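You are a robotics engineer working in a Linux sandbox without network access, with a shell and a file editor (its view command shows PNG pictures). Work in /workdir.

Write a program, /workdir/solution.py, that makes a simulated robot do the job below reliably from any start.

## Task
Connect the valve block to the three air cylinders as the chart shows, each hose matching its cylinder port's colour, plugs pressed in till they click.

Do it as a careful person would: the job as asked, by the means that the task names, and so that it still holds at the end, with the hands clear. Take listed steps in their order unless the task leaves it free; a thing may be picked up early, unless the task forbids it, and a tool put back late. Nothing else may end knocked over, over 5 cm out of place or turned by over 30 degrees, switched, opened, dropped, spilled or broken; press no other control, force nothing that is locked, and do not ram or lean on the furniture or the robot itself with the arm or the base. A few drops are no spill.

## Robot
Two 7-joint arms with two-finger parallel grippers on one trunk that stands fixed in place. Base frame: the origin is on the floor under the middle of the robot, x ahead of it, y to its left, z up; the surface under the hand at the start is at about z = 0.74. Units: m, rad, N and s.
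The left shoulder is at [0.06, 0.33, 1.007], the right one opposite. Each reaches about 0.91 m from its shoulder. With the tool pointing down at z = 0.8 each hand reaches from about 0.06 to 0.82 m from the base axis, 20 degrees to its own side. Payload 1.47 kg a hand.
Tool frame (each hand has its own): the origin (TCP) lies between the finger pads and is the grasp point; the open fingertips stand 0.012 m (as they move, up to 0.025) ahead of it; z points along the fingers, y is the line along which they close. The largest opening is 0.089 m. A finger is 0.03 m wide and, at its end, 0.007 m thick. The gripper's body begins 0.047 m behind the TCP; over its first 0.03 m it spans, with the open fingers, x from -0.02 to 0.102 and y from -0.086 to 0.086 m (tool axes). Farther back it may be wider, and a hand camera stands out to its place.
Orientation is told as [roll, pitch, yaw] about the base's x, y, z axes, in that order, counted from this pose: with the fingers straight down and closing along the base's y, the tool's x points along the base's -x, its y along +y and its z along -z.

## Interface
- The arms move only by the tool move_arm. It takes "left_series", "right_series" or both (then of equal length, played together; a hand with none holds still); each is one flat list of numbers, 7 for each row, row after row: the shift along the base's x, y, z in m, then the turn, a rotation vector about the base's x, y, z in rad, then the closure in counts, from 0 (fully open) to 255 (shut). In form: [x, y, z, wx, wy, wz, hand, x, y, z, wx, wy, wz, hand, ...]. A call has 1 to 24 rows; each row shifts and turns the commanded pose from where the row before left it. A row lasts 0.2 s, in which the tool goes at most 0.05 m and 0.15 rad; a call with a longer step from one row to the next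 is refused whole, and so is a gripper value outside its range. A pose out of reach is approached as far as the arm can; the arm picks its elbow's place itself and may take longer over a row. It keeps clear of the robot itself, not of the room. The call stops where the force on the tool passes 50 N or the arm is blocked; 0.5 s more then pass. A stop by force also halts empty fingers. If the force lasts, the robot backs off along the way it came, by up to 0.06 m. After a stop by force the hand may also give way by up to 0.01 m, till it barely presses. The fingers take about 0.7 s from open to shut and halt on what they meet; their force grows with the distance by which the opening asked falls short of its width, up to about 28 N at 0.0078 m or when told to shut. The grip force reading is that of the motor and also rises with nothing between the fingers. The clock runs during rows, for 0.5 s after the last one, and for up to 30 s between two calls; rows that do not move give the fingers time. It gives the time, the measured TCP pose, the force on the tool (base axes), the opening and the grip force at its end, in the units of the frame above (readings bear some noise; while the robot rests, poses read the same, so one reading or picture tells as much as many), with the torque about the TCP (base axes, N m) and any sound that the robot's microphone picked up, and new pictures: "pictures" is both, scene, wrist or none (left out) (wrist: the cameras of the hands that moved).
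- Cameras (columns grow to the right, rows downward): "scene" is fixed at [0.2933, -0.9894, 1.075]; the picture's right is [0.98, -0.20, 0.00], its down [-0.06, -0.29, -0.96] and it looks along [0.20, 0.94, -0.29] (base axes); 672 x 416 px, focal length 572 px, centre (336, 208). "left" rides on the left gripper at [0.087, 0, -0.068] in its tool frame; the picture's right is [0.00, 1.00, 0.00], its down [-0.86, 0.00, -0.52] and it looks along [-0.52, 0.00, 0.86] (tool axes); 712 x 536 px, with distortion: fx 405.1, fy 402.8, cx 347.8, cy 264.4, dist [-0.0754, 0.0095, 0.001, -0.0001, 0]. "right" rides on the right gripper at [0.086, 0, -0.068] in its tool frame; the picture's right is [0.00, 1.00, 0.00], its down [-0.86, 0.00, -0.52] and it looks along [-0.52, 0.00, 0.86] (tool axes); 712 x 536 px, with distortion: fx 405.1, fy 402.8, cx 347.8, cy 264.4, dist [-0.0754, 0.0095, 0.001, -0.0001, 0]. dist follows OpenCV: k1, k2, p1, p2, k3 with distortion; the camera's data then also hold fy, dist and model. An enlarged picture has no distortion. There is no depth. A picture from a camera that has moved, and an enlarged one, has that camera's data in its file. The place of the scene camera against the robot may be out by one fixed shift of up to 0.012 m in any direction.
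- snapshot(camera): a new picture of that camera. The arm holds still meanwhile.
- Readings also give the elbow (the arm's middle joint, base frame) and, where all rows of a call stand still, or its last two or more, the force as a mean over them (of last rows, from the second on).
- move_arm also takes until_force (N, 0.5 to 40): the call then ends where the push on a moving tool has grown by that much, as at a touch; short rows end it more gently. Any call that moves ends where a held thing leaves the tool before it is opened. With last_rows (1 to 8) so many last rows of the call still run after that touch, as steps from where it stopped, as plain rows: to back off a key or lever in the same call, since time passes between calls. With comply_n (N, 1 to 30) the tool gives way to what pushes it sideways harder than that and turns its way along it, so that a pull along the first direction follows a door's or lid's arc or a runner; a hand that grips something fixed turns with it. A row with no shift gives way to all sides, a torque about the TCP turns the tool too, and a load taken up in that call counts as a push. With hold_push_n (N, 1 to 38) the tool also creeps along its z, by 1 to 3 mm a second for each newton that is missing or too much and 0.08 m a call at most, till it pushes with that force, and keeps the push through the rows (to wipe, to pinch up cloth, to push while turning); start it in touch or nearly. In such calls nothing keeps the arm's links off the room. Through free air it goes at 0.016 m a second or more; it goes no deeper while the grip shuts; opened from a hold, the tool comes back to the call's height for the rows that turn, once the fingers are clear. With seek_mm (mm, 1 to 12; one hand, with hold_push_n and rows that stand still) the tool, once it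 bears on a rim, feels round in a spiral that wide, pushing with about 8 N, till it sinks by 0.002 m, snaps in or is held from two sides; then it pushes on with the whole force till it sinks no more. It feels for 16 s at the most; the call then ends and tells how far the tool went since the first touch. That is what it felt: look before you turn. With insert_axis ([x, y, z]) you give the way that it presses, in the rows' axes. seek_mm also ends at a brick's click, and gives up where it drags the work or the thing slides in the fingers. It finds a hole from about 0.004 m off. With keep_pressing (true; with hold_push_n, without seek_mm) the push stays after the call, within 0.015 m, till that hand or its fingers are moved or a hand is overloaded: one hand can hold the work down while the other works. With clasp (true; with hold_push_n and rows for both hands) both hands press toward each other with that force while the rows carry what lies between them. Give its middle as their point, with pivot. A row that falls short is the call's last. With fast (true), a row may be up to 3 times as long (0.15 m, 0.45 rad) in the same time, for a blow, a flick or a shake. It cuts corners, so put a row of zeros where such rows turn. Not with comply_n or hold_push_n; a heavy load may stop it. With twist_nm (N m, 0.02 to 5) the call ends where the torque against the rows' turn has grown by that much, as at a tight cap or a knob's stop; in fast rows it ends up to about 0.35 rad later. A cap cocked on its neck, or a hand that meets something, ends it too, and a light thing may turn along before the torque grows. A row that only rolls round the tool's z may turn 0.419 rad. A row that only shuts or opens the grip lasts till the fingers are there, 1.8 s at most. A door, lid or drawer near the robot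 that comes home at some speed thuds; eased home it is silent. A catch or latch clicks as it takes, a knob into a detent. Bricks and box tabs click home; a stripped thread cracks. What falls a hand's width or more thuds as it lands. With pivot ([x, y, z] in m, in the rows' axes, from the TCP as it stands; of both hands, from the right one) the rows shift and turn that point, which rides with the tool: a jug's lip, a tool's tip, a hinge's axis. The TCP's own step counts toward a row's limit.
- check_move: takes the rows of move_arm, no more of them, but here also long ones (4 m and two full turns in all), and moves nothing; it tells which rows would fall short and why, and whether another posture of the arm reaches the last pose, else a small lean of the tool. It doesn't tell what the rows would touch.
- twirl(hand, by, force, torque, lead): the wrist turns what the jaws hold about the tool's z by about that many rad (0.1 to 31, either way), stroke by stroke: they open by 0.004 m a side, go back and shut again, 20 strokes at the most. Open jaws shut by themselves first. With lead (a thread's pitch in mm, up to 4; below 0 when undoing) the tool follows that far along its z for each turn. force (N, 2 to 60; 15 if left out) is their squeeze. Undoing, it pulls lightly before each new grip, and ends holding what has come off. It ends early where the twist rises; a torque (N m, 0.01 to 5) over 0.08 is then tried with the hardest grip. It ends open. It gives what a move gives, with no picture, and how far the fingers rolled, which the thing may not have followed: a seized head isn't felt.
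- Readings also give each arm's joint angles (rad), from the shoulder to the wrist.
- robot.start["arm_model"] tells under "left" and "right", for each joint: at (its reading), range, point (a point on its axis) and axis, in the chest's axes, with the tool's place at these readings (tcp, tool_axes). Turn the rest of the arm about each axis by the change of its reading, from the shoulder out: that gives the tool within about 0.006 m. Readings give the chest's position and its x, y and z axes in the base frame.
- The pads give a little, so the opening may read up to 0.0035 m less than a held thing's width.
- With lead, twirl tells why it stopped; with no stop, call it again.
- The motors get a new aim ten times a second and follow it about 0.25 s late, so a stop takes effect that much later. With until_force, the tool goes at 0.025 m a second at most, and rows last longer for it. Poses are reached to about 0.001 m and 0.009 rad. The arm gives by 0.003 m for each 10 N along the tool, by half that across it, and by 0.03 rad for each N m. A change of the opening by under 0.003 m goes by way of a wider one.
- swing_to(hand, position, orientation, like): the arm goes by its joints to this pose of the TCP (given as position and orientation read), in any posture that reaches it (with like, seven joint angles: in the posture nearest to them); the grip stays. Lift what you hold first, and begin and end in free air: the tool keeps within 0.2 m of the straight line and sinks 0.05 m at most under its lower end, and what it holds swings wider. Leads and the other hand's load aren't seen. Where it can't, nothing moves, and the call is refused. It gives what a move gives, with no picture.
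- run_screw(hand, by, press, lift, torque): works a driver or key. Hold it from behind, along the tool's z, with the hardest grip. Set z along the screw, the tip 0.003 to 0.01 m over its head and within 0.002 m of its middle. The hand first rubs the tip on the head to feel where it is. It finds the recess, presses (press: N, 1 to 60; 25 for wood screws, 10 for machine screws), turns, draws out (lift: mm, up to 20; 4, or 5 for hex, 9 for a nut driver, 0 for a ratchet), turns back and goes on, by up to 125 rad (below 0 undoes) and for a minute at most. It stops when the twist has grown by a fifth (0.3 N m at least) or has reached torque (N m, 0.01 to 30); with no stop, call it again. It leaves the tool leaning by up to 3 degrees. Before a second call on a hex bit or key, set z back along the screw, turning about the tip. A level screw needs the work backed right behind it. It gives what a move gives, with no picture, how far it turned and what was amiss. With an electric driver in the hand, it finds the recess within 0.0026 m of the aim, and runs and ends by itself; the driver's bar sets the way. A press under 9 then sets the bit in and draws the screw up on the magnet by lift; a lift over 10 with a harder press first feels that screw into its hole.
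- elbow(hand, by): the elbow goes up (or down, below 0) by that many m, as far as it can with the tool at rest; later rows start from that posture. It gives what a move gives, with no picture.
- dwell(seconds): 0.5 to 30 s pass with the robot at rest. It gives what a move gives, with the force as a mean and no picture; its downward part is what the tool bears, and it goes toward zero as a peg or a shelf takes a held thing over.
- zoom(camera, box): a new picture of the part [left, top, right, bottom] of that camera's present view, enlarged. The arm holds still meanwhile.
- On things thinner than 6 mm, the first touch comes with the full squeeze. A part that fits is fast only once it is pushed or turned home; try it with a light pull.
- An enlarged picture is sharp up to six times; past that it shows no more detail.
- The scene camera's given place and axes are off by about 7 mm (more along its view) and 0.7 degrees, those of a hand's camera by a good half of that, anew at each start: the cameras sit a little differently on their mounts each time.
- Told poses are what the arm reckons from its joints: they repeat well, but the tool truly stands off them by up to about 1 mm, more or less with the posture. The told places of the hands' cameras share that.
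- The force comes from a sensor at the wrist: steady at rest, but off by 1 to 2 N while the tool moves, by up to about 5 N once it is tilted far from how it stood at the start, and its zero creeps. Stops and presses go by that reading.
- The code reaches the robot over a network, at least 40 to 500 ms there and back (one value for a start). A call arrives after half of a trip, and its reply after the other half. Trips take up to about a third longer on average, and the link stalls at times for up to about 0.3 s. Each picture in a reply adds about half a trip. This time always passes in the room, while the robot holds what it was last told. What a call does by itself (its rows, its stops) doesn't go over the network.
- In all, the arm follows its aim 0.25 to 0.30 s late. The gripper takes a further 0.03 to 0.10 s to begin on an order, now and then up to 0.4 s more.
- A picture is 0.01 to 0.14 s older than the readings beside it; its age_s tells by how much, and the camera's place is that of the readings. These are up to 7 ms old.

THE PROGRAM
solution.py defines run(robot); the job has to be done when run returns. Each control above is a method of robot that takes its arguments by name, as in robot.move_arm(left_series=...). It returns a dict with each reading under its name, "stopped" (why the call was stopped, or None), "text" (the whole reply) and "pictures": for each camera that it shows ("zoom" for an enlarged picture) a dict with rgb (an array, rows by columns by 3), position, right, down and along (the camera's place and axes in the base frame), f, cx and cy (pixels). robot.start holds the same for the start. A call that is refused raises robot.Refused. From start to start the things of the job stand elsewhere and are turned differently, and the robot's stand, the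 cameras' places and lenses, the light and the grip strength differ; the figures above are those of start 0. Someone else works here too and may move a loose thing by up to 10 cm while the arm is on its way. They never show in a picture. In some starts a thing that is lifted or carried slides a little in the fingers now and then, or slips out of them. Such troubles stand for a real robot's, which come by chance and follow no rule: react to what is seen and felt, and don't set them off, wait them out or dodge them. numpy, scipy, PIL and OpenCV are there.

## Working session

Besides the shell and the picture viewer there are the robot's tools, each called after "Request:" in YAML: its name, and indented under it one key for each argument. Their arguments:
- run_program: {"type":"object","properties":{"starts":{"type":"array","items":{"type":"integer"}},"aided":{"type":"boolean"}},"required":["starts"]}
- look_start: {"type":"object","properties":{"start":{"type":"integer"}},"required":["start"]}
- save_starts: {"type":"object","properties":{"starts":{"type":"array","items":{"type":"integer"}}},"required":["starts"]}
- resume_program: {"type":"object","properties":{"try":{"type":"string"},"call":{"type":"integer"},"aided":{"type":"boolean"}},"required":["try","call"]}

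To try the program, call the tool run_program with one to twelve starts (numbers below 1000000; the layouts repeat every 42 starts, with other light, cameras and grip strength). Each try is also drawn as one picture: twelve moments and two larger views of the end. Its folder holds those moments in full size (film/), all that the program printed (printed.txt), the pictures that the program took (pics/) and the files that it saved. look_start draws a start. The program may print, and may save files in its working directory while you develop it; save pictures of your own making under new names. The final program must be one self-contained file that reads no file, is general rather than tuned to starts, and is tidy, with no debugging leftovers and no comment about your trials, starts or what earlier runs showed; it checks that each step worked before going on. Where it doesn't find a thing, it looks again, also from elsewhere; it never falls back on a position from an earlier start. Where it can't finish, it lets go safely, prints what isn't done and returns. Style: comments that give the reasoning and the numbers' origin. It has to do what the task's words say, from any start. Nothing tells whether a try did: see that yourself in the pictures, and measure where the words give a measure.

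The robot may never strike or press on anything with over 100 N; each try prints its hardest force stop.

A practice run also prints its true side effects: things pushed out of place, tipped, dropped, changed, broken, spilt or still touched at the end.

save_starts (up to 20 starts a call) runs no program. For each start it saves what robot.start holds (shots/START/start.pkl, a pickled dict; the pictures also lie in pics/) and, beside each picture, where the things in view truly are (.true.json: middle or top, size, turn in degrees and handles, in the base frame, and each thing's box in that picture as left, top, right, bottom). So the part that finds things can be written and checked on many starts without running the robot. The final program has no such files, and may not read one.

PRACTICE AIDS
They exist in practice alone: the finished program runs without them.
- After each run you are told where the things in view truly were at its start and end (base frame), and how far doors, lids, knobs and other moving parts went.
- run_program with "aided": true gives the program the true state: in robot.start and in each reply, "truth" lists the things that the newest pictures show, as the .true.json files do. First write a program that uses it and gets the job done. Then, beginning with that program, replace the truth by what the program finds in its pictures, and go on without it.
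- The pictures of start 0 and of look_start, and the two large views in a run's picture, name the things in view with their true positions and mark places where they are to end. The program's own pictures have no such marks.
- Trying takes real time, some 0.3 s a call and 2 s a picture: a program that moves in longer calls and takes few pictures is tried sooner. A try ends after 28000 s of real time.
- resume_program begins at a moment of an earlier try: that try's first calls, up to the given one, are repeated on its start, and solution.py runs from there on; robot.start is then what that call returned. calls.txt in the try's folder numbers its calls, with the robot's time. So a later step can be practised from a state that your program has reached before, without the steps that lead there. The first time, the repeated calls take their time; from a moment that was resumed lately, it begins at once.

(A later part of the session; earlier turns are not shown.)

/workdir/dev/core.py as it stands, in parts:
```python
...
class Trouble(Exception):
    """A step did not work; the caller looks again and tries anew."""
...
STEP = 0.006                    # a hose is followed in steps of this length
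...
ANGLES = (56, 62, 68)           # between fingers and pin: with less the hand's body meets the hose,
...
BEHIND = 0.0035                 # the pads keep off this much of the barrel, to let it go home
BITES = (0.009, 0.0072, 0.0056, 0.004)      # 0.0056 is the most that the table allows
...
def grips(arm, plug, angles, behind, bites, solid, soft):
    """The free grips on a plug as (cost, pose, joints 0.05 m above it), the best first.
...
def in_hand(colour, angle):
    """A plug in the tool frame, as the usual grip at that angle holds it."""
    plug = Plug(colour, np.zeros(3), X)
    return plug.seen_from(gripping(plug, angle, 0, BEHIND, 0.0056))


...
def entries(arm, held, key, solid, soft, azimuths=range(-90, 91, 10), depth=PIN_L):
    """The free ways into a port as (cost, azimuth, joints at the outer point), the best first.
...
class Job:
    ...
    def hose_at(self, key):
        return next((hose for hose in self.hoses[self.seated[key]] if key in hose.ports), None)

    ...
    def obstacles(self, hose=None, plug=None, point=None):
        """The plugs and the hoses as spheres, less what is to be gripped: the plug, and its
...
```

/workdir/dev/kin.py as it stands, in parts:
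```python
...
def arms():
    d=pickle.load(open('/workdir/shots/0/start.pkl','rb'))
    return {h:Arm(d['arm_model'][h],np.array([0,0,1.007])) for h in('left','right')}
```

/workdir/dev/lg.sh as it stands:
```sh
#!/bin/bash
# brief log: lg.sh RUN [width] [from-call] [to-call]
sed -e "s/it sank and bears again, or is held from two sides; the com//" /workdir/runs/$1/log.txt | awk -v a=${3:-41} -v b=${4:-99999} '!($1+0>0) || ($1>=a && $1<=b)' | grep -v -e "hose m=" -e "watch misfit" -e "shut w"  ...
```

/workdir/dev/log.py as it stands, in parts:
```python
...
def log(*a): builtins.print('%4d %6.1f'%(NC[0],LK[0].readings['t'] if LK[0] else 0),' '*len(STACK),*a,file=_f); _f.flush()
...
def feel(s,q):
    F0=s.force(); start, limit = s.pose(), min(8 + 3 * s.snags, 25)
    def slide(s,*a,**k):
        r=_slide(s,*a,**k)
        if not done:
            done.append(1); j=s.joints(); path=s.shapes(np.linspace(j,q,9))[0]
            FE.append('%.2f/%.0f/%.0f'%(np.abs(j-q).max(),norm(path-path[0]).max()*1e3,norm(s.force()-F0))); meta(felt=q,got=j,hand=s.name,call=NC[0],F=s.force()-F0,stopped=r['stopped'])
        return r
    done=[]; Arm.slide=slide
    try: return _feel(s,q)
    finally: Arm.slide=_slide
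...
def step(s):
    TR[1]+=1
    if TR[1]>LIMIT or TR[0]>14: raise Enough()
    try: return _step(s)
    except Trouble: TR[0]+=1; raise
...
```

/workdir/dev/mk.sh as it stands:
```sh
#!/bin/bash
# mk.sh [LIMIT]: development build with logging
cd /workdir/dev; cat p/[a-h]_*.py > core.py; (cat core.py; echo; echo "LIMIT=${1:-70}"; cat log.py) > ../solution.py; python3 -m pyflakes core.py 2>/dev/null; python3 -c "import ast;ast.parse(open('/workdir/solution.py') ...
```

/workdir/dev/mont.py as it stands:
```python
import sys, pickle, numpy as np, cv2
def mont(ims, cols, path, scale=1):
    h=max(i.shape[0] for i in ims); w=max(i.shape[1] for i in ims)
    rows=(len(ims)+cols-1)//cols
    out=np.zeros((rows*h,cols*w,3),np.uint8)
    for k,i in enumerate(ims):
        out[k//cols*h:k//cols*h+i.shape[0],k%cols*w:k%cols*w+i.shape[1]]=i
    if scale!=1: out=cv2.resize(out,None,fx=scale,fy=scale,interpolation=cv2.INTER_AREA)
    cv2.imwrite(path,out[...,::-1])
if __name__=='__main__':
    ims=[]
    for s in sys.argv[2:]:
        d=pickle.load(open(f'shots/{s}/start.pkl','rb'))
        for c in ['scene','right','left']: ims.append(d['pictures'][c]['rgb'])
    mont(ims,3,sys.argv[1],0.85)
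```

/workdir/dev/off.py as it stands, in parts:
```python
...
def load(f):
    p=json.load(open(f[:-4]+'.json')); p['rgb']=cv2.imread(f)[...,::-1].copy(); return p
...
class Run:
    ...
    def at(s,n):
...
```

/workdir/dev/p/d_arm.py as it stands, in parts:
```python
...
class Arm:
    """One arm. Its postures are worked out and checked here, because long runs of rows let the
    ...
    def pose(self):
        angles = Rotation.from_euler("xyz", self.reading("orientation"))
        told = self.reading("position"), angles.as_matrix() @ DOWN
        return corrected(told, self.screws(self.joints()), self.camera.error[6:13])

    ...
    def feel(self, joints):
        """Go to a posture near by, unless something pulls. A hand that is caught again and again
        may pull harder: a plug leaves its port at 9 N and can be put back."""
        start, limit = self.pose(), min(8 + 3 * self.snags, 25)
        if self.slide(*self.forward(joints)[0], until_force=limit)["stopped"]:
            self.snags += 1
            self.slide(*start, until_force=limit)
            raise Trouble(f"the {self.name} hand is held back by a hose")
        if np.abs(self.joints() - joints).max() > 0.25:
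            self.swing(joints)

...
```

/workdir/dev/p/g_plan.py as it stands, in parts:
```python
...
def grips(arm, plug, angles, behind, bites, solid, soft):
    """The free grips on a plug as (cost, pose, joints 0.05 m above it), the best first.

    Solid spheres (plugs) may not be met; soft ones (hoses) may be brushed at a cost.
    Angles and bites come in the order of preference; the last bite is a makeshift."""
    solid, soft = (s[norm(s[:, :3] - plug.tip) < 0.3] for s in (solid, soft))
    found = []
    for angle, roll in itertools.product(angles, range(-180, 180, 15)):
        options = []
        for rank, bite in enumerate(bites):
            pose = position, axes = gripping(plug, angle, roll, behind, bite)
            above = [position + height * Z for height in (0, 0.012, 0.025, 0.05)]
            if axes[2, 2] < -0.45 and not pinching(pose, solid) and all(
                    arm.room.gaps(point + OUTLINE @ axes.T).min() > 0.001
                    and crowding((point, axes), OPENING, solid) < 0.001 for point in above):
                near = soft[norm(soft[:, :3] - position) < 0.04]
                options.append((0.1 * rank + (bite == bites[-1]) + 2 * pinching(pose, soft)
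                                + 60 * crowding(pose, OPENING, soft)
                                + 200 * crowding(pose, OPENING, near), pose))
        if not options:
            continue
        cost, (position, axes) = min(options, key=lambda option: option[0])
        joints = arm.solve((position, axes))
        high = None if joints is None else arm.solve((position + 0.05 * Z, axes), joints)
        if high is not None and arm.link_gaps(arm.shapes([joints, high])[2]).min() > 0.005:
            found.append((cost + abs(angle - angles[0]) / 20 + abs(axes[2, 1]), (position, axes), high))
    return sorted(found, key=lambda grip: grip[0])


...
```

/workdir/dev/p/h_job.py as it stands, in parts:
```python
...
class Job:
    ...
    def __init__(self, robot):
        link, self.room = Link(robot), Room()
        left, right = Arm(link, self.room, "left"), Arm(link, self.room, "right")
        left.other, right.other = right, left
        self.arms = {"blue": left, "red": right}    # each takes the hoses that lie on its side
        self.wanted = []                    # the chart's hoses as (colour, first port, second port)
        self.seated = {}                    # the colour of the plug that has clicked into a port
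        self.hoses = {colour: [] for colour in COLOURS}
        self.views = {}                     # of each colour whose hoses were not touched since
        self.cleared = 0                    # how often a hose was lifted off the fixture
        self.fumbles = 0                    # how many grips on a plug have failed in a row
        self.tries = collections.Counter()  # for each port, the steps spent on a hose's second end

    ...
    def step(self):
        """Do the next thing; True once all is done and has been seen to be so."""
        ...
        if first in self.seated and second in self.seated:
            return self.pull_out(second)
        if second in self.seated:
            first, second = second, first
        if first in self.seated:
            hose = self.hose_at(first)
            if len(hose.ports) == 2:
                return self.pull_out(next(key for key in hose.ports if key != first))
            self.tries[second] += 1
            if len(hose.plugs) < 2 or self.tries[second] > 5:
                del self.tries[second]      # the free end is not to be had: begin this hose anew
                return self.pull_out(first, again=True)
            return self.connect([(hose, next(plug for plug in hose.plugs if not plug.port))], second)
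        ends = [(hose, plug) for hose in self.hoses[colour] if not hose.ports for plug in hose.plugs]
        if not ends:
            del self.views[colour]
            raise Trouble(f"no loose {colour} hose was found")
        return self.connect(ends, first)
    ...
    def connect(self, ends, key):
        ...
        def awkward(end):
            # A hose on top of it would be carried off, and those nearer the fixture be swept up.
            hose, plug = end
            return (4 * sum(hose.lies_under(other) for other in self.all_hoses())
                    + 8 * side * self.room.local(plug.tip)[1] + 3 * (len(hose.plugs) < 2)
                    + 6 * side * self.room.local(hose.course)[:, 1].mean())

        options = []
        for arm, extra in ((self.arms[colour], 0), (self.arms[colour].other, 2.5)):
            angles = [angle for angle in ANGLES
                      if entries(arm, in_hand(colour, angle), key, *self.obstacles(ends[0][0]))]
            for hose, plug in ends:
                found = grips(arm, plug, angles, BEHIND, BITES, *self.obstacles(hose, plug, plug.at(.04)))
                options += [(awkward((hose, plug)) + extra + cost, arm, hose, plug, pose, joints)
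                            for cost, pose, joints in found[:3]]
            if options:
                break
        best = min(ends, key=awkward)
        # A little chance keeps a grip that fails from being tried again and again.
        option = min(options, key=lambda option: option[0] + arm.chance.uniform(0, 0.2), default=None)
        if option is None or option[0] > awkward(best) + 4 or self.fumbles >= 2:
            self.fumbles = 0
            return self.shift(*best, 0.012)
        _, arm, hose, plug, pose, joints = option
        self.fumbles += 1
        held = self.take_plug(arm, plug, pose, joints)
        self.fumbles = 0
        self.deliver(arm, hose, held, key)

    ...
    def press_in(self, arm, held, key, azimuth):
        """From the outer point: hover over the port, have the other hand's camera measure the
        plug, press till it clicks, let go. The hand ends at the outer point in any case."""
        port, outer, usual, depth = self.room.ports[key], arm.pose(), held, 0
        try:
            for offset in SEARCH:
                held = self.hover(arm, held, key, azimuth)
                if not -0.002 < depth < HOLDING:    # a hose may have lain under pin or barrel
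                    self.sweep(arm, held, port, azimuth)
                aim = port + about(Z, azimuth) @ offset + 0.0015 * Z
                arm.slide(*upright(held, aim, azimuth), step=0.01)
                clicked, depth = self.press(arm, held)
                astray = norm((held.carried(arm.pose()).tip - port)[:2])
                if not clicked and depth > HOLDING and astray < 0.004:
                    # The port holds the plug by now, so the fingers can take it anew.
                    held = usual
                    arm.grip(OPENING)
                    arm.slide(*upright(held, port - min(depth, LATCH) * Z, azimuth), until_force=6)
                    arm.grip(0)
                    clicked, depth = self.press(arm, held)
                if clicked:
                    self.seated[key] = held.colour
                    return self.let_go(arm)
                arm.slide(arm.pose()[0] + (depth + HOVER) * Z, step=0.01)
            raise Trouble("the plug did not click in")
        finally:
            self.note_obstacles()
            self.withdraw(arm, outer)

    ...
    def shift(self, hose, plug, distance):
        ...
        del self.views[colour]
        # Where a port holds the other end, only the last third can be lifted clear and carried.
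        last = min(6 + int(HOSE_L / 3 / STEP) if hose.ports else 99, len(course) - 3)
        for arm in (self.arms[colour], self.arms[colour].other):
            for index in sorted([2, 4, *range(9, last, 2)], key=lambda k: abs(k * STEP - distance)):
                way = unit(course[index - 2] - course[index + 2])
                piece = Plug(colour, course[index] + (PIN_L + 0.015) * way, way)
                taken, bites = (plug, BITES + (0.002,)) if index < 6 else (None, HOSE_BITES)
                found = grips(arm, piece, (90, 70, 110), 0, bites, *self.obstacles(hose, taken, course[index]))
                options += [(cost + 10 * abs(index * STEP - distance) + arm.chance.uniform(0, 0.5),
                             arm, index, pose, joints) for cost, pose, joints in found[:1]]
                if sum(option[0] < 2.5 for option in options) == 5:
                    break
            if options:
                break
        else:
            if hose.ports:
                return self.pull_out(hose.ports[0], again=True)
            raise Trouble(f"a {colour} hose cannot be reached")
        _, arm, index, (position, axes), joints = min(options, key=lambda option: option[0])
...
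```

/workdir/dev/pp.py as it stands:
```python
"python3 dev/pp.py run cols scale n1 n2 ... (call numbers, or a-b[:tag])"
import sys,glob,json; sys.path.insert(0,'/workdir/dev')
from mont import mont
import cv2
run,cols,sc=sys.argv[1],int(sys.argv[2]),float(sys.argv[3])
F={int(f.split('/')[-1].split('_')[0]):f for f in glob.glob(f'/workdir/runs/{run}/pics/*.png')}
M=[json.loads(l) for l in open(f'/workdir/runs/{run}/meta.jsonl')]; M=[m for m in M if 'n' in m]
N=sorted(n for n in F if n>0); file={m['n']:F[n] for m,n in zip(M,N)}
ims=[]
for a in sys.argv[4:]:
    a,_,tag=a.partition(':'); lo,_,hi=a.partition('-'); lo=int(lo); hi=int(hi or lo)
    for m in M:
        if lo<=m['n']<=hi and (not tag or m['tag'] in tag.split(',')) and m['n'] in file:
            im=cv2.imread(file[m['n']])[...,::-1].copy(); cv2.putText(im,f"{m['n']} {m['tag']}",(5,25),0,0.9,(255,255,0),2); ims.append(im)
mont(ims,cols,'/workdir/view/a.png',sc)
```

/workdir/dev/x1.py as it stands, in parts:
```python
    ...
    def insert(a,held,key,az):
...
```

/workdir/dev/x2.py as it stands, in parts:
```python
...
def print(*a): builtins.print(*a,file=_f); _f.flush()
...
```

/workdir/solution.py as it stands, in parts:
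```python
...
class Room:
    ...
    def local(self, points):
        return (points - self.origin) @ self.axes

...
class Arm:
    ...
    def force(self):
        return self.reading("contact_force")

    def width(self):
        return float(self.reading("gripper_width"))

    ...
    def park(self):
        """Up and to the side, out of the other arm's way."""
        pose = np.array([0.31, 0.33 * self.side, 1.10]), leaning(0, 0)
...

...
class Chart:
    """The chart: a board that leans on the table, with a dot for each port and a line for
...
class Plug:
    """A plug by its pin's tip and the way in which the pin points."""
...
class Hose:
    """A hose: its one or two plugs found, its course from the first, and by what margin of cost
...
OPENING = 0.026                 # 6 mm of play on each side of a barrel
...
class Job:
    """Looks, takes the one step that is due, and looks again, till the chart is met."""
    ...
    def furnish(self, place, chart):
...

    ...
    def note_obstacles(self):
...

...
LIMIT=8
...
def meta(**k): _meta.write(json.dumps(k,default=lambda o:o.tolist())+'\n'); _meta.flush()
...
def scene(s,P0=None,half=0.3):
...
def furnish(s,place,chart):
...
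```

View /workdir/view/a.png

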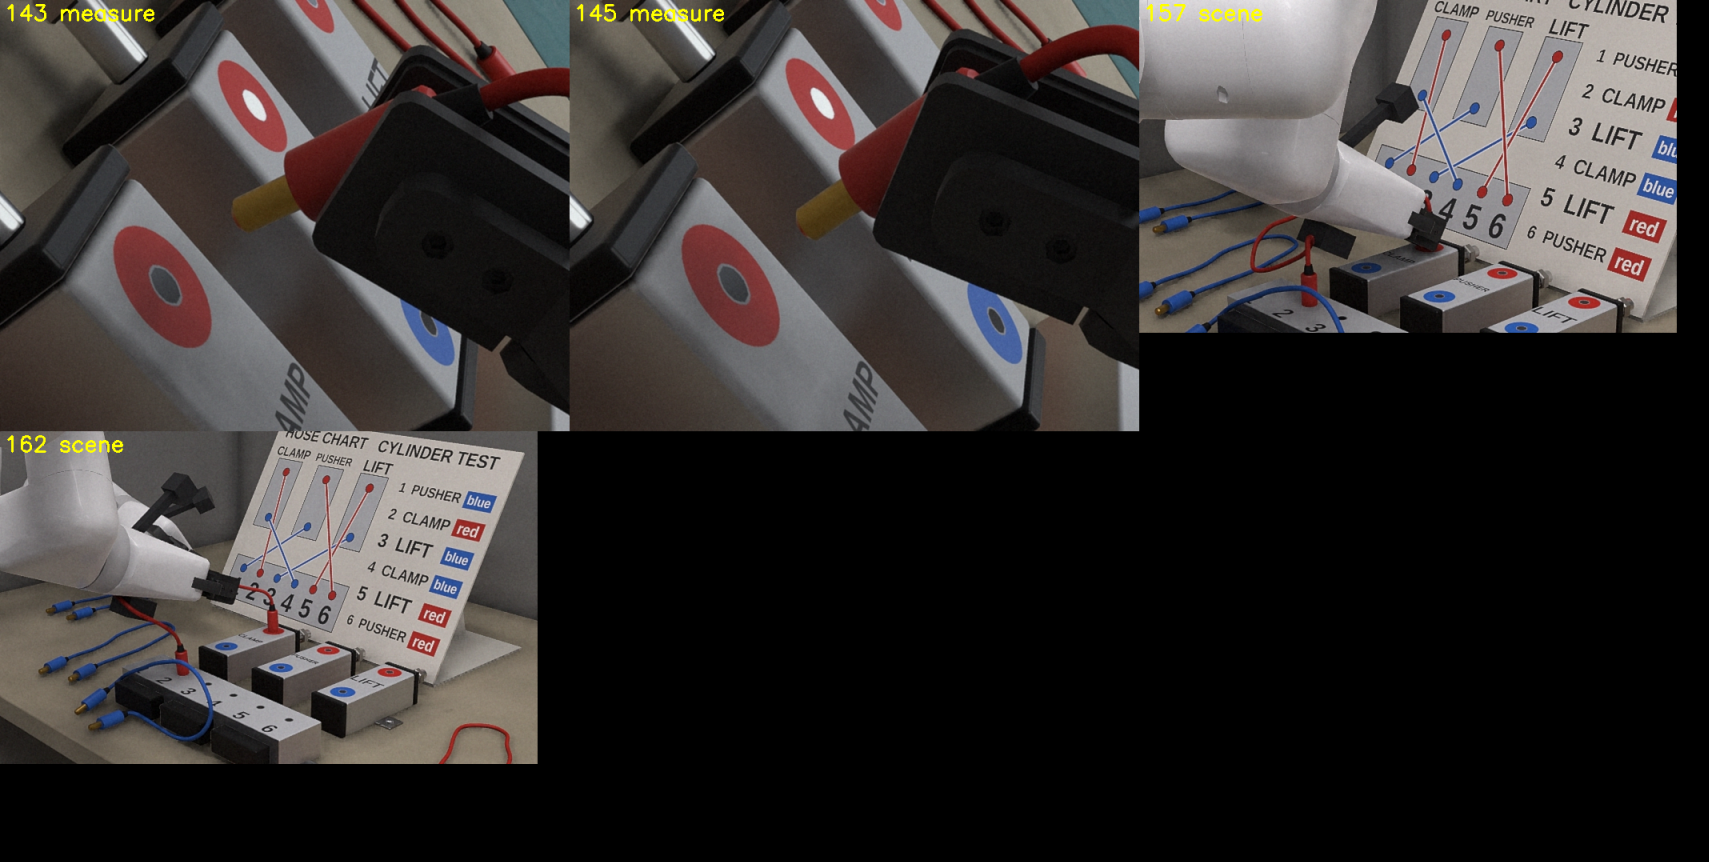

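```bash
cd /workdir/runs; python3 - <<'E'
import glob,re,collections
for f in sorted(glob.glob('017_*/log.txt')+glob.glob('02[235]_*/log.txt')):
    out=[]; cur=None; ang=''
    for l in open(f):
        m=re.search(r"angle (\d+)",l)
        if m: ang=m[1]
        m=re.search(r"press_in \(\('(\w+)', (\d)\), (-?\d+)",l)
        if m: cur=[m[1][0]+m[2],m[3],ang,'']; out.append(cur); after=False
        if cur and 'let_go' in l: after=True
        if cur and ('connect' in l or 'shift' in l or 'rises' in l): after=False
        if cur and 'STOP' in l and after: cur[3]+='!'
    print(f[:-8],' '.join('%s:%s/%s%s'%tuple(c) for c in out))
E
cd ../dev; python3 - <<'E'
from off import *
R=Run('025_start7'); job=R.at(121); arm=R.arm['right']; h=job.hose_at(('valve',1))
for ang in ANGLES:
    print(ang,[(round(c,2),a) for c,a,q in entries(arm,in_hand('red',ang),('red',0),*job.obstacles(h))])
p=[p for p in h.plugs if not p.port][0]
print([(round(c,2),round(np.degrees(np.arccos(p.way@pose[1][:,2])))) for c,pose,q in grips(arm,p,ANGLES,BEHIND,BITES,*job.obstacles(h,p,p.at(.04)))])
E
```

```text
017_start0 v1:10/56 r0:40/62 v2:10/56 b2:-20/56 v5:10/56 r1:90/56 v0:-10/56 b1:-80/56 r2:70/56 v4:-10/56 b0:-60/56 v3:0/56
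017_start15 v1:10/56 r0:40/56 r0:40/56 r0:40/56 r0:10/68 r0:40/56 r0:40/56 v2:20/68 b2:-20/56 v5:10/68 v5:10/56 r1:90/56 v0:-10/56 b1:-80/56 b1:-20/56
017_start21 v1:10/68 r0:40/56 v2:20/56 b2:-40/56 v5:10/56 r1:20/56 v5:10/56
017_start3 v1:10/56 r0:40/56 v2:10/56 b2:-40/56 v5:10/56 r1:90/56! b2:-40/56
017_start5 v1:20/56 r0:40/56 r0:40/56 v2:10/56 b2:-40/56 v5:10/56 r1:90/56 r1:80/56 v0:-10/62 b1:-90/68 r2:70/56 r2:70/56 r2:70/56 r2:70/56 r2:70/56 r2:70/56
017_start9 v1:10/68 r0:40/56 r0:40/56 v2:20/62 b2:-40/56 b2:-20/62 v5:10/56 r1:90/62 v0:-10/56 b1:-90/56 r2:70/56 v4:-10/56 b0:-60/56 b0:-60/56 v3:0/68
022_start11 v1:10/56 v1:10/56 r0:40/56 v2:10/56 b2:-40/56! v5:20/62 r1:90/56
022_start13 
022_start15 
022_start21 
022_start22 v1:20/56 r0:40/56 v2:10/62 b2:0/56 v5:10/56 v5:10/56 v5:10/56 v5:10/56
022_start24 v1:10/56 r0:40/56! v2:20/56 b2:-40/56
022_start3 v1:10/56 r0:40/56 v2:10/56
022_start31 
022_start34 v1:10/62 v1:10/56 r0:40/56 v2:10/56 b2:-30/56 v5:10/56 r1:90/56
022_start41 
022_start5 v1:20/56 r0:40/56 v2:10/56 b2:-40/56 v5:10/56 r1:90/56 v1:-10/68
022_start7 v1:-10/56 r0:40/56 v2:20/62 b2:-10/56 v5:30/56 r1:80/56 v0:-10/56 b1:-80/56 r2:70/56 v4:-20/56 b0:-60/56 b0:-60/56 b0:-70/68
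023_start11 v1:10/62
023_start22 v1:20/56 r0:40/56 v2:10/62 b2:-20/62
023_start24 v1:10/56 r0:40/56! v2:10/56
023_start34 v1:10/62 r0:40/62 v2:10/56 b2:-40/56
023_start5 v1:20/56 r0:40/56 v2:10/56 b2:-40/56 v5:10/56
023_start7 v1:-10/56
025_start11 v1:10/62 r0:40/56 v2:10/56
025_start7 v1:-10/56 r0:0/68!!
56 [(np.float64(0.28), 40), (np.float64(0.36), 30), (np.float64(0.55), 50), (np.float64(0.63), 20), (np.float64(0.63), 70), (np.float64(0.69), 80), (np.float64(0.73), 0), (np.float64(0.76), 60), (np.float64(0.8), -10), (np.float64(0.86), 10)]
62 [(np.float64(0.25), 40), (np.float64(0.33), 30), (np.float64(0.54), 50), (np.float64(0.6), 20), (np.float64(0.63), 70), (np.float64(0.7), 80), (np.float64(0.73), 0), (np.float64(0.81), -10), (np.float64(0.84), 60), (np.float64(0.93), 10)]
68 [(np.float64(1.04), 0), (np.float64(1.5), -10), (np.float64(1.71), 10), (np.float64(1.74), 70), (np.float64(1.83), 80), (np.float64(2.03), 60)]
[(np.float64(2.8), 68)]
```

```bash
cd /workdir/dev; for r in 022_start24 023_start24 022_start11 017_start3; do grep -A3 "let_go" ../runs/$r/log.txt | grep STOP | sed "s/^/$r/" | cut -c1-130; done; ./lg.sh 023_start24 200 190 200;  ./lg.sh 022_start11 220 340 375 | grep -v felt; python3 - <<'E'
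import subprocess,cv2,numpy as np
ims=[]
for r,a in (('023_start24','192-200:scene'),('022_start11','335-365:scene')):
    subprocess.run(['python3','pp.py',r,'3','0.8',a]); ims.append(cv2.imread('/workdir/view/a.png'))
w=max(i.shape[1] for i in ims); cv2.imwrite('/workdir/view/a.png',np.vstack([np.pad(i,((0,0),(0,w-i.shape[1]),(0,0))) for i in ims]))
E
```

```text
017_start3 243  441.5     STOP swing_to stopped (left hand): the arm was blocked; the commanded pose is now the measured one ['hea
 191 423.2 PRESS right True depth 15.0 off along -0.6 across -0.9 Fend [1.6 1.3 3.4] | 5/0 6/3 8/3 12/3 13/6 14/8 14/11 18/10S 18/3
 197 433.8 look blue
 340 804.7 PRESS right True depth 13.7 off along -2.5 across -0.7 Fend [4.9 1.6 0.5] | 1/1 3/4 6/3 7/6 8/9 8/10 9/13 9/16 14/13S 14/0
 346 816.7 connect (6, (valve, 2))
 346 816.7 take_plug (left, < [0.493 0.151 0.747] [-1. -0.06 -0. ] 0.63>, angle 56)
 358 840.0 press_in ((valve, 2), 10)
 370 857.3 PRESS left True depth 12.6 off along -0.5 across 0.7 Fend [ 2.9 -2.5 -3. ] | 3/1 5/4 8/4 9/6 10/9 11/12 15/10S 15/-3
IndexError: index 0 is out of bounds for axis 0 with size 0
```

View /workdir/view/a.png

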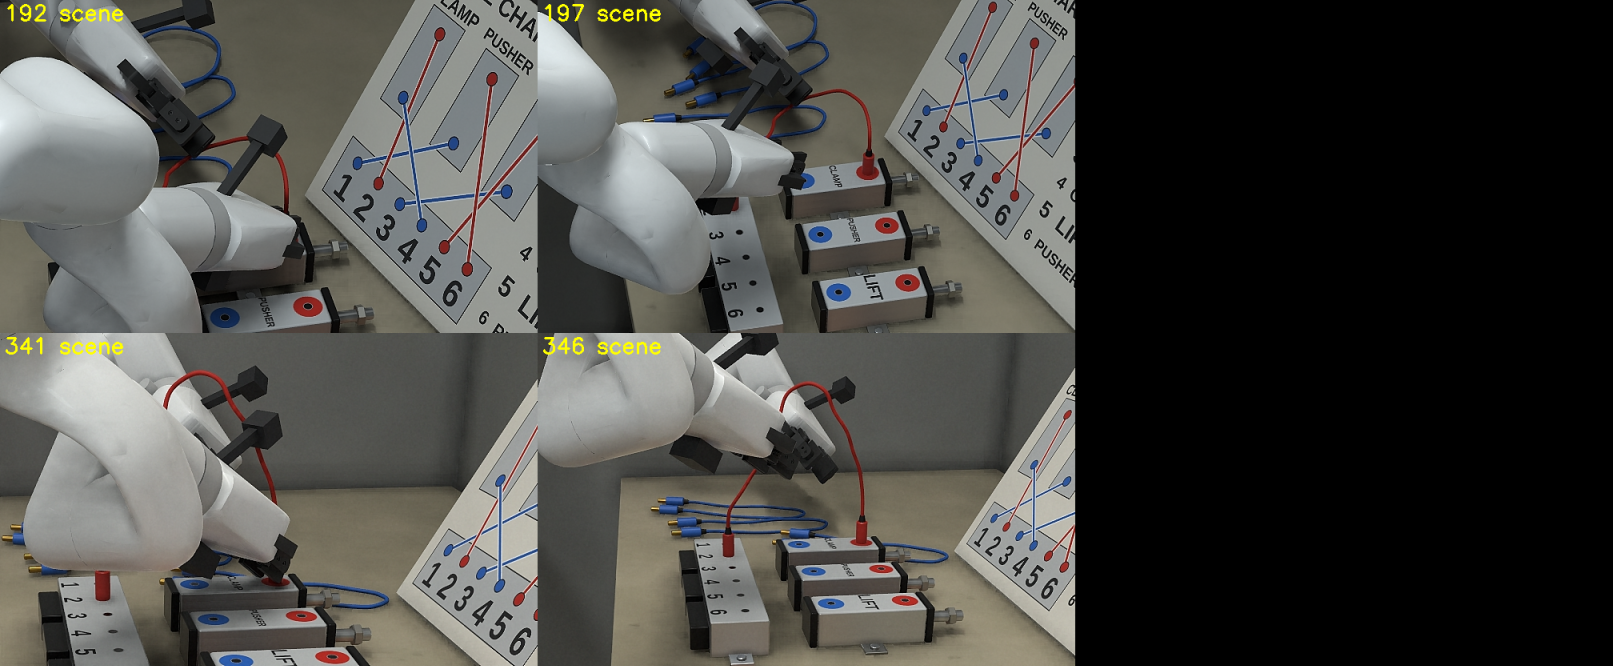

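```bash
cd /workdir/dev; cat exp_head.py; ls *.py | tr '\n' ' '
```

```text
import numpy as np, cv2
from scipy.spatial.transform import Rotation
np.set_printoptions(precision=4,suppress=True,linewidth=200)
DOWN=np.diag([-1.,1,-1])
_f=open('log.txt','a')
def log(*a): print(*a,file=_f); _f.flush()
class E:
    def __init__(s,robot): s.robot=robot; s.r=dict(robot.start)
    def call(s,c,**k):
        r=getattr(s.robot,c)(**k); s.r.update(r); return r
    def pose(s,h): return np.array(s.r[h+'_position']),Rotation.from_euler('xyz',s.r[h+'_orientation']).as_matrix()@DOWN
    def rows(s,h,rows,g=255,**k): return s.call('move_arm',**{h+'_series':[float(v) for r in rows for v in (*r,*[0]*(6-len(r)),g)]},**k)
    def zoom(s,cam,P,rad):
        p=s.call('snapshot',camera=cam)['pictures'][cam]; d=np.array(P)-p['position']; z=d@p['along']; u=p['cx']+p['f']*(d@p['right'])/z; v=p['cy']+p['f']*(d@p['down'])/z
        H,W=p['rgb'].shape[:2]; h=max(p['f']*rad/z,H/12); w=h*W/H; u=np.clip(u,w,W-w); v=np.clip(v,h,H-h); s.box=(cam,[int(x) for x in(u-w,v-h,u+w,v+h)]); s.again()
    def again(s): s.call('zoom',camera=s.box[0],box=s.box[1])
    def plug(s,P):
        T=s.r['truth']; T=T['things'] if isinstance(T,dict) else T
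        return min((t for t in T if 'plug' in t['name']),key=lambda t:np.linalg.norm(np.array(t['centre'])-P))
    def state(s,h,r,tag=''):
        p,R=s.pose(h); t=s.plug(p+0.03*R[:,2]); 
        log(tag,p,'F',r.get(h+'_contact_force'),r.get(h+'_mean force'),'T',r.get(h+'_ft_torque'),'w',r.get(h+'_gripper_width'),t['centre'],t['tilt'],np.round((t['centre']-p)@R*1e3,1),r.get('heard',''),(r.get('stopped') or '')[28:100])
ba.py cam.py core.py core_v022.py e1.py e2.py e3.py e4.py e5.py e6.py e7.py exp_head.py fake.py geo.py gr.py kin.py kin2.py lib0.py log.py m.py mont.py off.py off_old.py pp.py reach.py sw.py t1.py t10.py t11.py t12.py t13.py t14.py t15.py t16.py t17.py t18.py t19.py t2.py t20.py t21.py t22.py t23.py t24.py t25.py t26.py t27.py t28.py t29.py t3.py t30.py t31.py t32.py t33.py t34.py t35.py t36.py t4.py t5.py t6.py t7.py t8.py t9.py top.py x1.py x2.py 
```

```bash
cd /workdir/dev; cat > rs.py <<'E'
"rs.py RUN CALL LIMIT [extra.py]: solution.py that resumes a logged run"
from off import *
import subprocess,base64
run,call,limit=sys.argv[1],int(sys.argv[2]),sys.argv[3]
R=Run(run); job=R.at(call); seated=dict(job.seated); last=max([l['upto'] for l in R.looks if l['upto']<=call]+[0]); key=None
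for l in open(R.dir+'/log.txt'):
    if not l.split() or not l.split()[0].isdigit(): continue
    n=int(l.split()[0])
    if l.split()[2:3]==["[('red',"]: wanted=eval(l.split(None,2)[2])
    m=re.search(r"press_in \((\(.*?\))",l)
    if m: key=eval(m[1])
    if last<=n<=call and 'PRESS' in l and 'True' in l: seated[key]=next(w[0] for w in wanted if key in w)
c=[c for c in R.all if 'cal' in c][-1]; m0=next(m for m in R.all if 'model' in m); L=[l for l in R.looks if l['upto']<=call][-1]
lens={h:{k:v for k,v in json.load(open(glob.glob(R.dir+f'/pics/000_{h}.json')[0])).items()} for h in('left','right','scene')}
S=dict(cal=c,m0=m0,seated=list(seated.items()),wanted=wanted,hoses=L['hoses'],lens=lens,call=call)
subprocess.run(['./mk.sh',limit])
open('/workdir/solution.py','a').write('''
S=%r
class Proxy:
    def __init__(s,r):
        s.r=r; s.start=dict(r.start); s.start['arm_model']=S['m0']['model']; s.start['chest position']=S['m0']['chest']
        s.start['pictures']={h:dict(v,rgb=np.zeros((536,712,3))) for h,v in S['lens'].items()}
    def __getattr__(s,n): return getattr(s.r,n)
_init=Job.__init__
def init(j,robot):
    _init(j,Proxy(robot)); c=S['cal']; NC[0]=S['call']
    for a,e,k in zip(j.arms.values(),c['cal'][1:],c['cast']):
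        a.camera.error=np.array(e); a.camera.cast=k; a.closure=255 if a.width()<0.02 else int(round(255-OPENING/0.00034))
    ch=Chart.__new__(Chart); ch.corner,ch.axes=map(np.array,c['chart']); LK[0]=a.link; meta(model=S['m0']['model'],chest=S['m0']['chest']); j.furnish(c['cal'][0],ch)
    j.seated=dict(S['seated']); j.wanted=S['wanted']; log(j.wanted)
    for h in S['hoses']:
        P_=[Plug(c,t,w,tuple(p) if p else None) for c,t,w,p in h['plugs']]; j.hoses[P_[0].colour].append(Hose(P_,np.array(h['course']),h['margin']))
    j.note_obstacles()
Job.__init__=init
'''%S+(open(sys.argv[4]).read() if len(sys.argv)>4 else ''))
print(seated)
E
cat > x3.py <<'E'
def run(robot):
  try:
    job=Job(robot); arm=job.arms['red']
    for k in range(9):
        try: arm.park(); log('parked'); scene(job); break
        except Trouble as e: log('trouble',e,arm.force(),job.room.local(arm.pose()[0])); scene(job)
  except Exception: log('CRASH',traceback.format_exc())
E
python3 rs.py 025_start7 162 5 x3.py
```

```text
1959 core.py
{('valve', 1): 'red', ('red', 0): 'red'}
```

Request:
resume_program:
  try: "025_start7"
  call: 162
  aided: true

```text
start 7: the program ran to its end; ended at 349 s after 23 calls; force stops 0; side effects: none; picture: runs/026_start7/film.png
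truly, at the start (base frame, m): blue air hose middle [0.525, 0.075, 0.782]; blue hose plug middle [0.494, 0.174, 0.748], turned -65.0 degrees; blue hose plug middle [0.48, 0.123, 0.747], turned -87.0 degrees; red air hose middle [0.639, -0.208, 0.746]; red hose plug middle [0.523, -0.19, 0.747], turned -106.0 degrees; red hose plug middle [0.51, -0.235, 0.747], turned -106.0 degrees; blue air hose middle [0.65, 0.316, 0.743]; blue hose plug middle [0.523, 0.302, 0.747], turned -73.0 degrees; blue hose plug middle [0.536, 0.257, 0.747], turned -73.0 degrees; blue air hose middle [0.78, 0.485, 0.743]; blue hose plug middle [0.652, 0.495, 0.747], turned -84.0 degrees; blue hose plug middle [0.657, 0.449, 0.747], turned -84.0 degrees; red air hose middle [0.701, -0.208, 0.743]; red hose plug middle [0.577, -0.24, 0.747], turned -65.0 degrees; red hose plug middle [0.597, -0.282, 0.747], turned -65.0 degrees; red air hose middle [0.707, -0.317, 0.743]
truly, at the end (base frame, m): blue air hose middle [0.447, 0.062, 0.771]; blue hose plug middle [0.465, 0.166, 0.747], turned -130.0 degrees; blue hose plug middle [0.48, 0.132, 0.747], turned -132.0 degrees; red air hose middle [0.599, 0.185, 0.809]; red hose plug middle [0.486, 0.282, 0.747], turned 48.0 degrees; red hose plug middle [0.749, 0.14, 0.788], turned -70.0 degrees; blue air hose middle [0.652, 0.317, 0.743]; blue hose plug middle [0.524, 0.303, 0.747], turned -74.0 degrees; blue hose plug middle [0.538, 0.259, 0.747], turned -74.0 degrees; blue air hose middle [0.78, 0.485, 0.743]; blue hose plug middle [0.652, 0.495, 0.747], turned -84.0 degrees; blue hose plug middle [0.657, 0.449, 0.747], turned -84.0 degrees; red air hose middle [0.702, -0.202, 0.743]; red hose plug middle [0.579, -0.234, 0.747], turned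 -62.0 degrees; red hose plug middle [0.599, -0.283, 0.747], turned -67.0 degrees; red air hose middle [0.707, -0.317, 0.743]
```

```bash
cd /workdir/dev; ./lg.sh 026_start7 200 | sed 's/the commanded.*got//'; python3 pp.py 026_start7 3 0.8 0-400:scene
```

```text
 162 310.1 [(red, (valve, 1), (red, 0)), (blue, (valve, 2), (blue, 2)), (red, (valve, 5), (red, 1)), (blue, (valve, 0), (blue, 1)), (red, (red, 2), (valve, 4)), (blue, (blue, 0), (valve, 3))]
 163 312.6 STOP move_arm stopped in row 2 (right hand): F changed by as much as was asked [] [4.7, 3.2, -7.1]
 164 313.9 felt right 4s 0.21/100/1
 166 316.6 STOP move_arm stopped in row 2 (right hand): F changed by as much as was asked [] [5.3, 3.0, -7.7]
 167 317.9 felt right 4s 0.21/89/2
 169 320.7 STOP move_arm stopped in row 2 (right hand): F changed by as much as was asked [] [6.5, 3.2, -6.7]
 170 321.9 felt right 4s 0.18/70/2
 172 324.8 STOP move_arm stopped in row 2 (right hand): F changed by as much as was asked [] [8.6, 4.0, -9.4]
 173 326.1 felt right 4s 0.20/85/4
 175 329.3 STOP move_arm stopped in row 2 (right hand): F changed by as much as was asked [] [6.7, 3.0, -9.8]
 176 330.8 felt right 5s 0.34/118/3
 178 334.1 STOP move_arm stopped in row 3 (right hand): F changed by as much as was asked [] [7.4, 3.0, -10.9]
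 179 335.6 felt right 5s 0.24/87/3
 181 340.7 STOP move_arm [heard: pop] [1.0, 3.1, -3.7]
 184 348.6 felt right 13s 0.06/5/8 0.11/2/0
 184 348.6 parked
```

View /workdir/view/a.png

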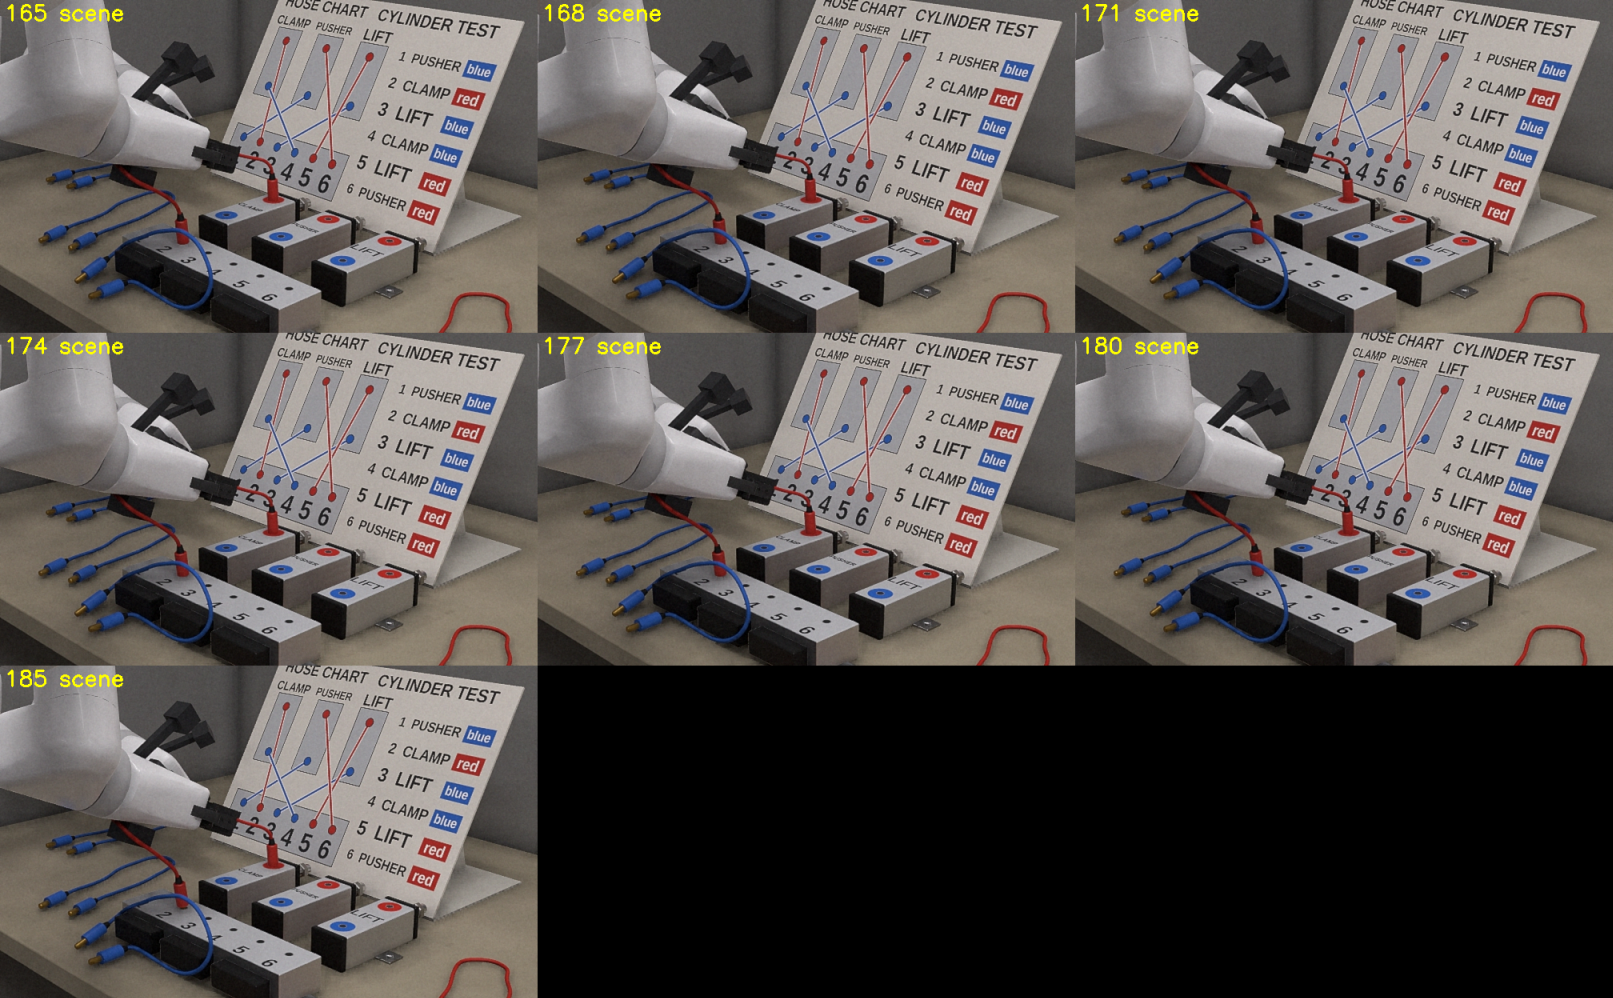

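```bash
cd /workdir/dev; python3 - <<'E'
def sub(f,a,b):
    s=open(f).read(); assert s.count(a)==1,(f,a,s.count(a)); open(f,'w').write(s.replace(a,b))
sub('p/h_job.py','''            angles = [angle for angle in ANGLES
                      if entries(arm, in_hand(colour, angle), key, *self.obstacles(ends[0][0]))]
            for hose, plug in ends:
                found = grips(arm, plug, angles, BEHIND, BITES, *self.obstacles(hose, plug, plug.at(.04)))
''','''            # A grip's angle is as good as the best way into the port that it leaves.
            ways = {angle: entry[0] for angle in ANGLES for entry in
                    entries(arm, in_hand(colour, angle), key, *self.obstacles(ends[0][0]))[:1]}
            angles = {angle: (angle - ANGLES[0]) / 20 + 1.5 * (cost - min(ways.values()))
                      for angle, cost in ways.items()}
            for hose, plug in ends:
                found = grips(arm, plug, angles, BEHIND, BITES, *self.obstacles(hose, plug, plug.at(.04)))
''')
sub('p/h_job.py','option[0] > awkward(best) + 4 or','option[0] > awkward(best) + 2 + self.tries[key] or')
sub('p/h_job.py','''        options = []
        for arm, extra''','''        options = []
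        self.tries[key] += 1
        for arm, extra''')
sub('p/h_job.py','''            self.tries[second] += 1
            if len(hose.plugs) < 2 or self.tries[second] > 5:''','''            if len(hose.plugs) < 2 or self.tries[second] >= 5:''')
sub('p/h_job.py','''# for each port, the steps spent on a hose's second end''','''# for each port, the steps spent on bringing a plug''')
sub('p/h_job.py','''                    self.seated[key] = held.colour
''','''                    self.seated[key], self.tries[key] = held.colour, 0
''')
sub('p/h_job.py','grips(arm, piece, (90, 70, 110), 0,','grips(arm, piece, {90: 0, 70: 1, 110: 1}, 0,')
sub('p/g_plan.py','cost + abs(angle - angles[0]) / 20 + abs','cost + angles[angle] + abs')
sub('p/g_plan.py','Angles and bites come in the order of preference; the last bite is a makeshift.','The angles come with their costs, the bites in order of preference; the last is a makeshift.')
sub('p/d_arm.py','8 + 3 * self.snags','8 + 5 * self.snags')
sub('log.py','8 + 3 * s.snags','8 + 5 * s.snags')
sub('log.py','TR[0]>14','TR[0]>20')
E
./mk.sh 70; python3 - <<'E'
import sys; sys.path.insert(0,'/workdir/dev')
from off import *
for run,n in (('025_start7',69),('025_start7',121),('025_start11',118),('023_start11',125),('023_start7',118),('023_start7',170),('023_start22',213)):
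    R=Run(run); job=R.at(n); job.wanted=[('red',('valve',1),('red',0)),('blue',('valve',2),('blue',2))]; job.views={'red':[],'blue':[]}
    def tp(arm,plug,pose,q): print(run,n,'take',arm.name,round(np.degrees(np.arccos(plug.way@pose[1][:,2])))); raise Trouble('')
    def tr(s,q,*a):
        f=sys._getframe(1)
        if f.f_code.co_name=='shift': print(run,n,'shift',f.f_locals['index'],[(round(o[0],1),o[2]) for o in f.f_locals['options']]); raise Trouble('')
    job.take_plug=tp; Arm.travel=tr; job.pull_out=lambda *a,**k:print('pull out',a,k); t=time.time()
    try: job.step()
    except Trouble as e: print('   %.1fs'%(time.time()-t),e)
E
```

```text
1962 core.py
025_start7 69 take right 56
   1.1s 
025_start7 121 shift 9 [(np.float64(1.4), 2), (np.float64(1.4), 4), (np.float64(0.6), 9), (np.float64(0.9), 11), (np.float64(1.1), 13)]
   1.6s 
025_start11 118 take right 56
   0.6s 
023_start11 125 shift 2 [(np.float64(2.7), 2)]
   2.1s 
023_start7 118 shift 11 [(np.float64(2.9), 2), (np.float64(1.3), 4), (np.float64(1.5), 9), (np.float64(1.0), 11), (np.float64(1.4), 13)]
   1.6s 
023_start7 170 shift 13 [(np.float64(1.8), 2), (np.float64(2.4), 4), (np.float64(2.4), 9), (np.float64(1.6), 11), (np.float64(1.6), 13)]
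   2.1s 
023_start22 213 take left 56
   0.7s 
```

```bash
cd /workdir/dev; python3 - <<'E'
def sub(f,a,b):
    s=open(f).read(); assert s.count(a)==1,(f,a,s.count(a)); open(f,'w').write(s.replace(a,b))
sub('p/h_job.py','''                options += [(cost + 10 * abs(index * STEP - distance) + arm.chance.uniform(0, 0.5),
                             arm, index, pose, joints) for cost, pose, joints in found[:1]]
                if sum(option[0] < 2.5 for option in options) == 5:''','''                extra = 10 * abs(index * STEP - distance) + (taken is None) + arm.chance.uniform(0, 0.5)
                options += [(cost + extra, arm, index, pose, joints) for cost, pose, joints in found[:1]]
                if sum(option[0] < 3 for option in options) == 5:''')
E
./mk.sh 70
```

```text
1962 core.py
```

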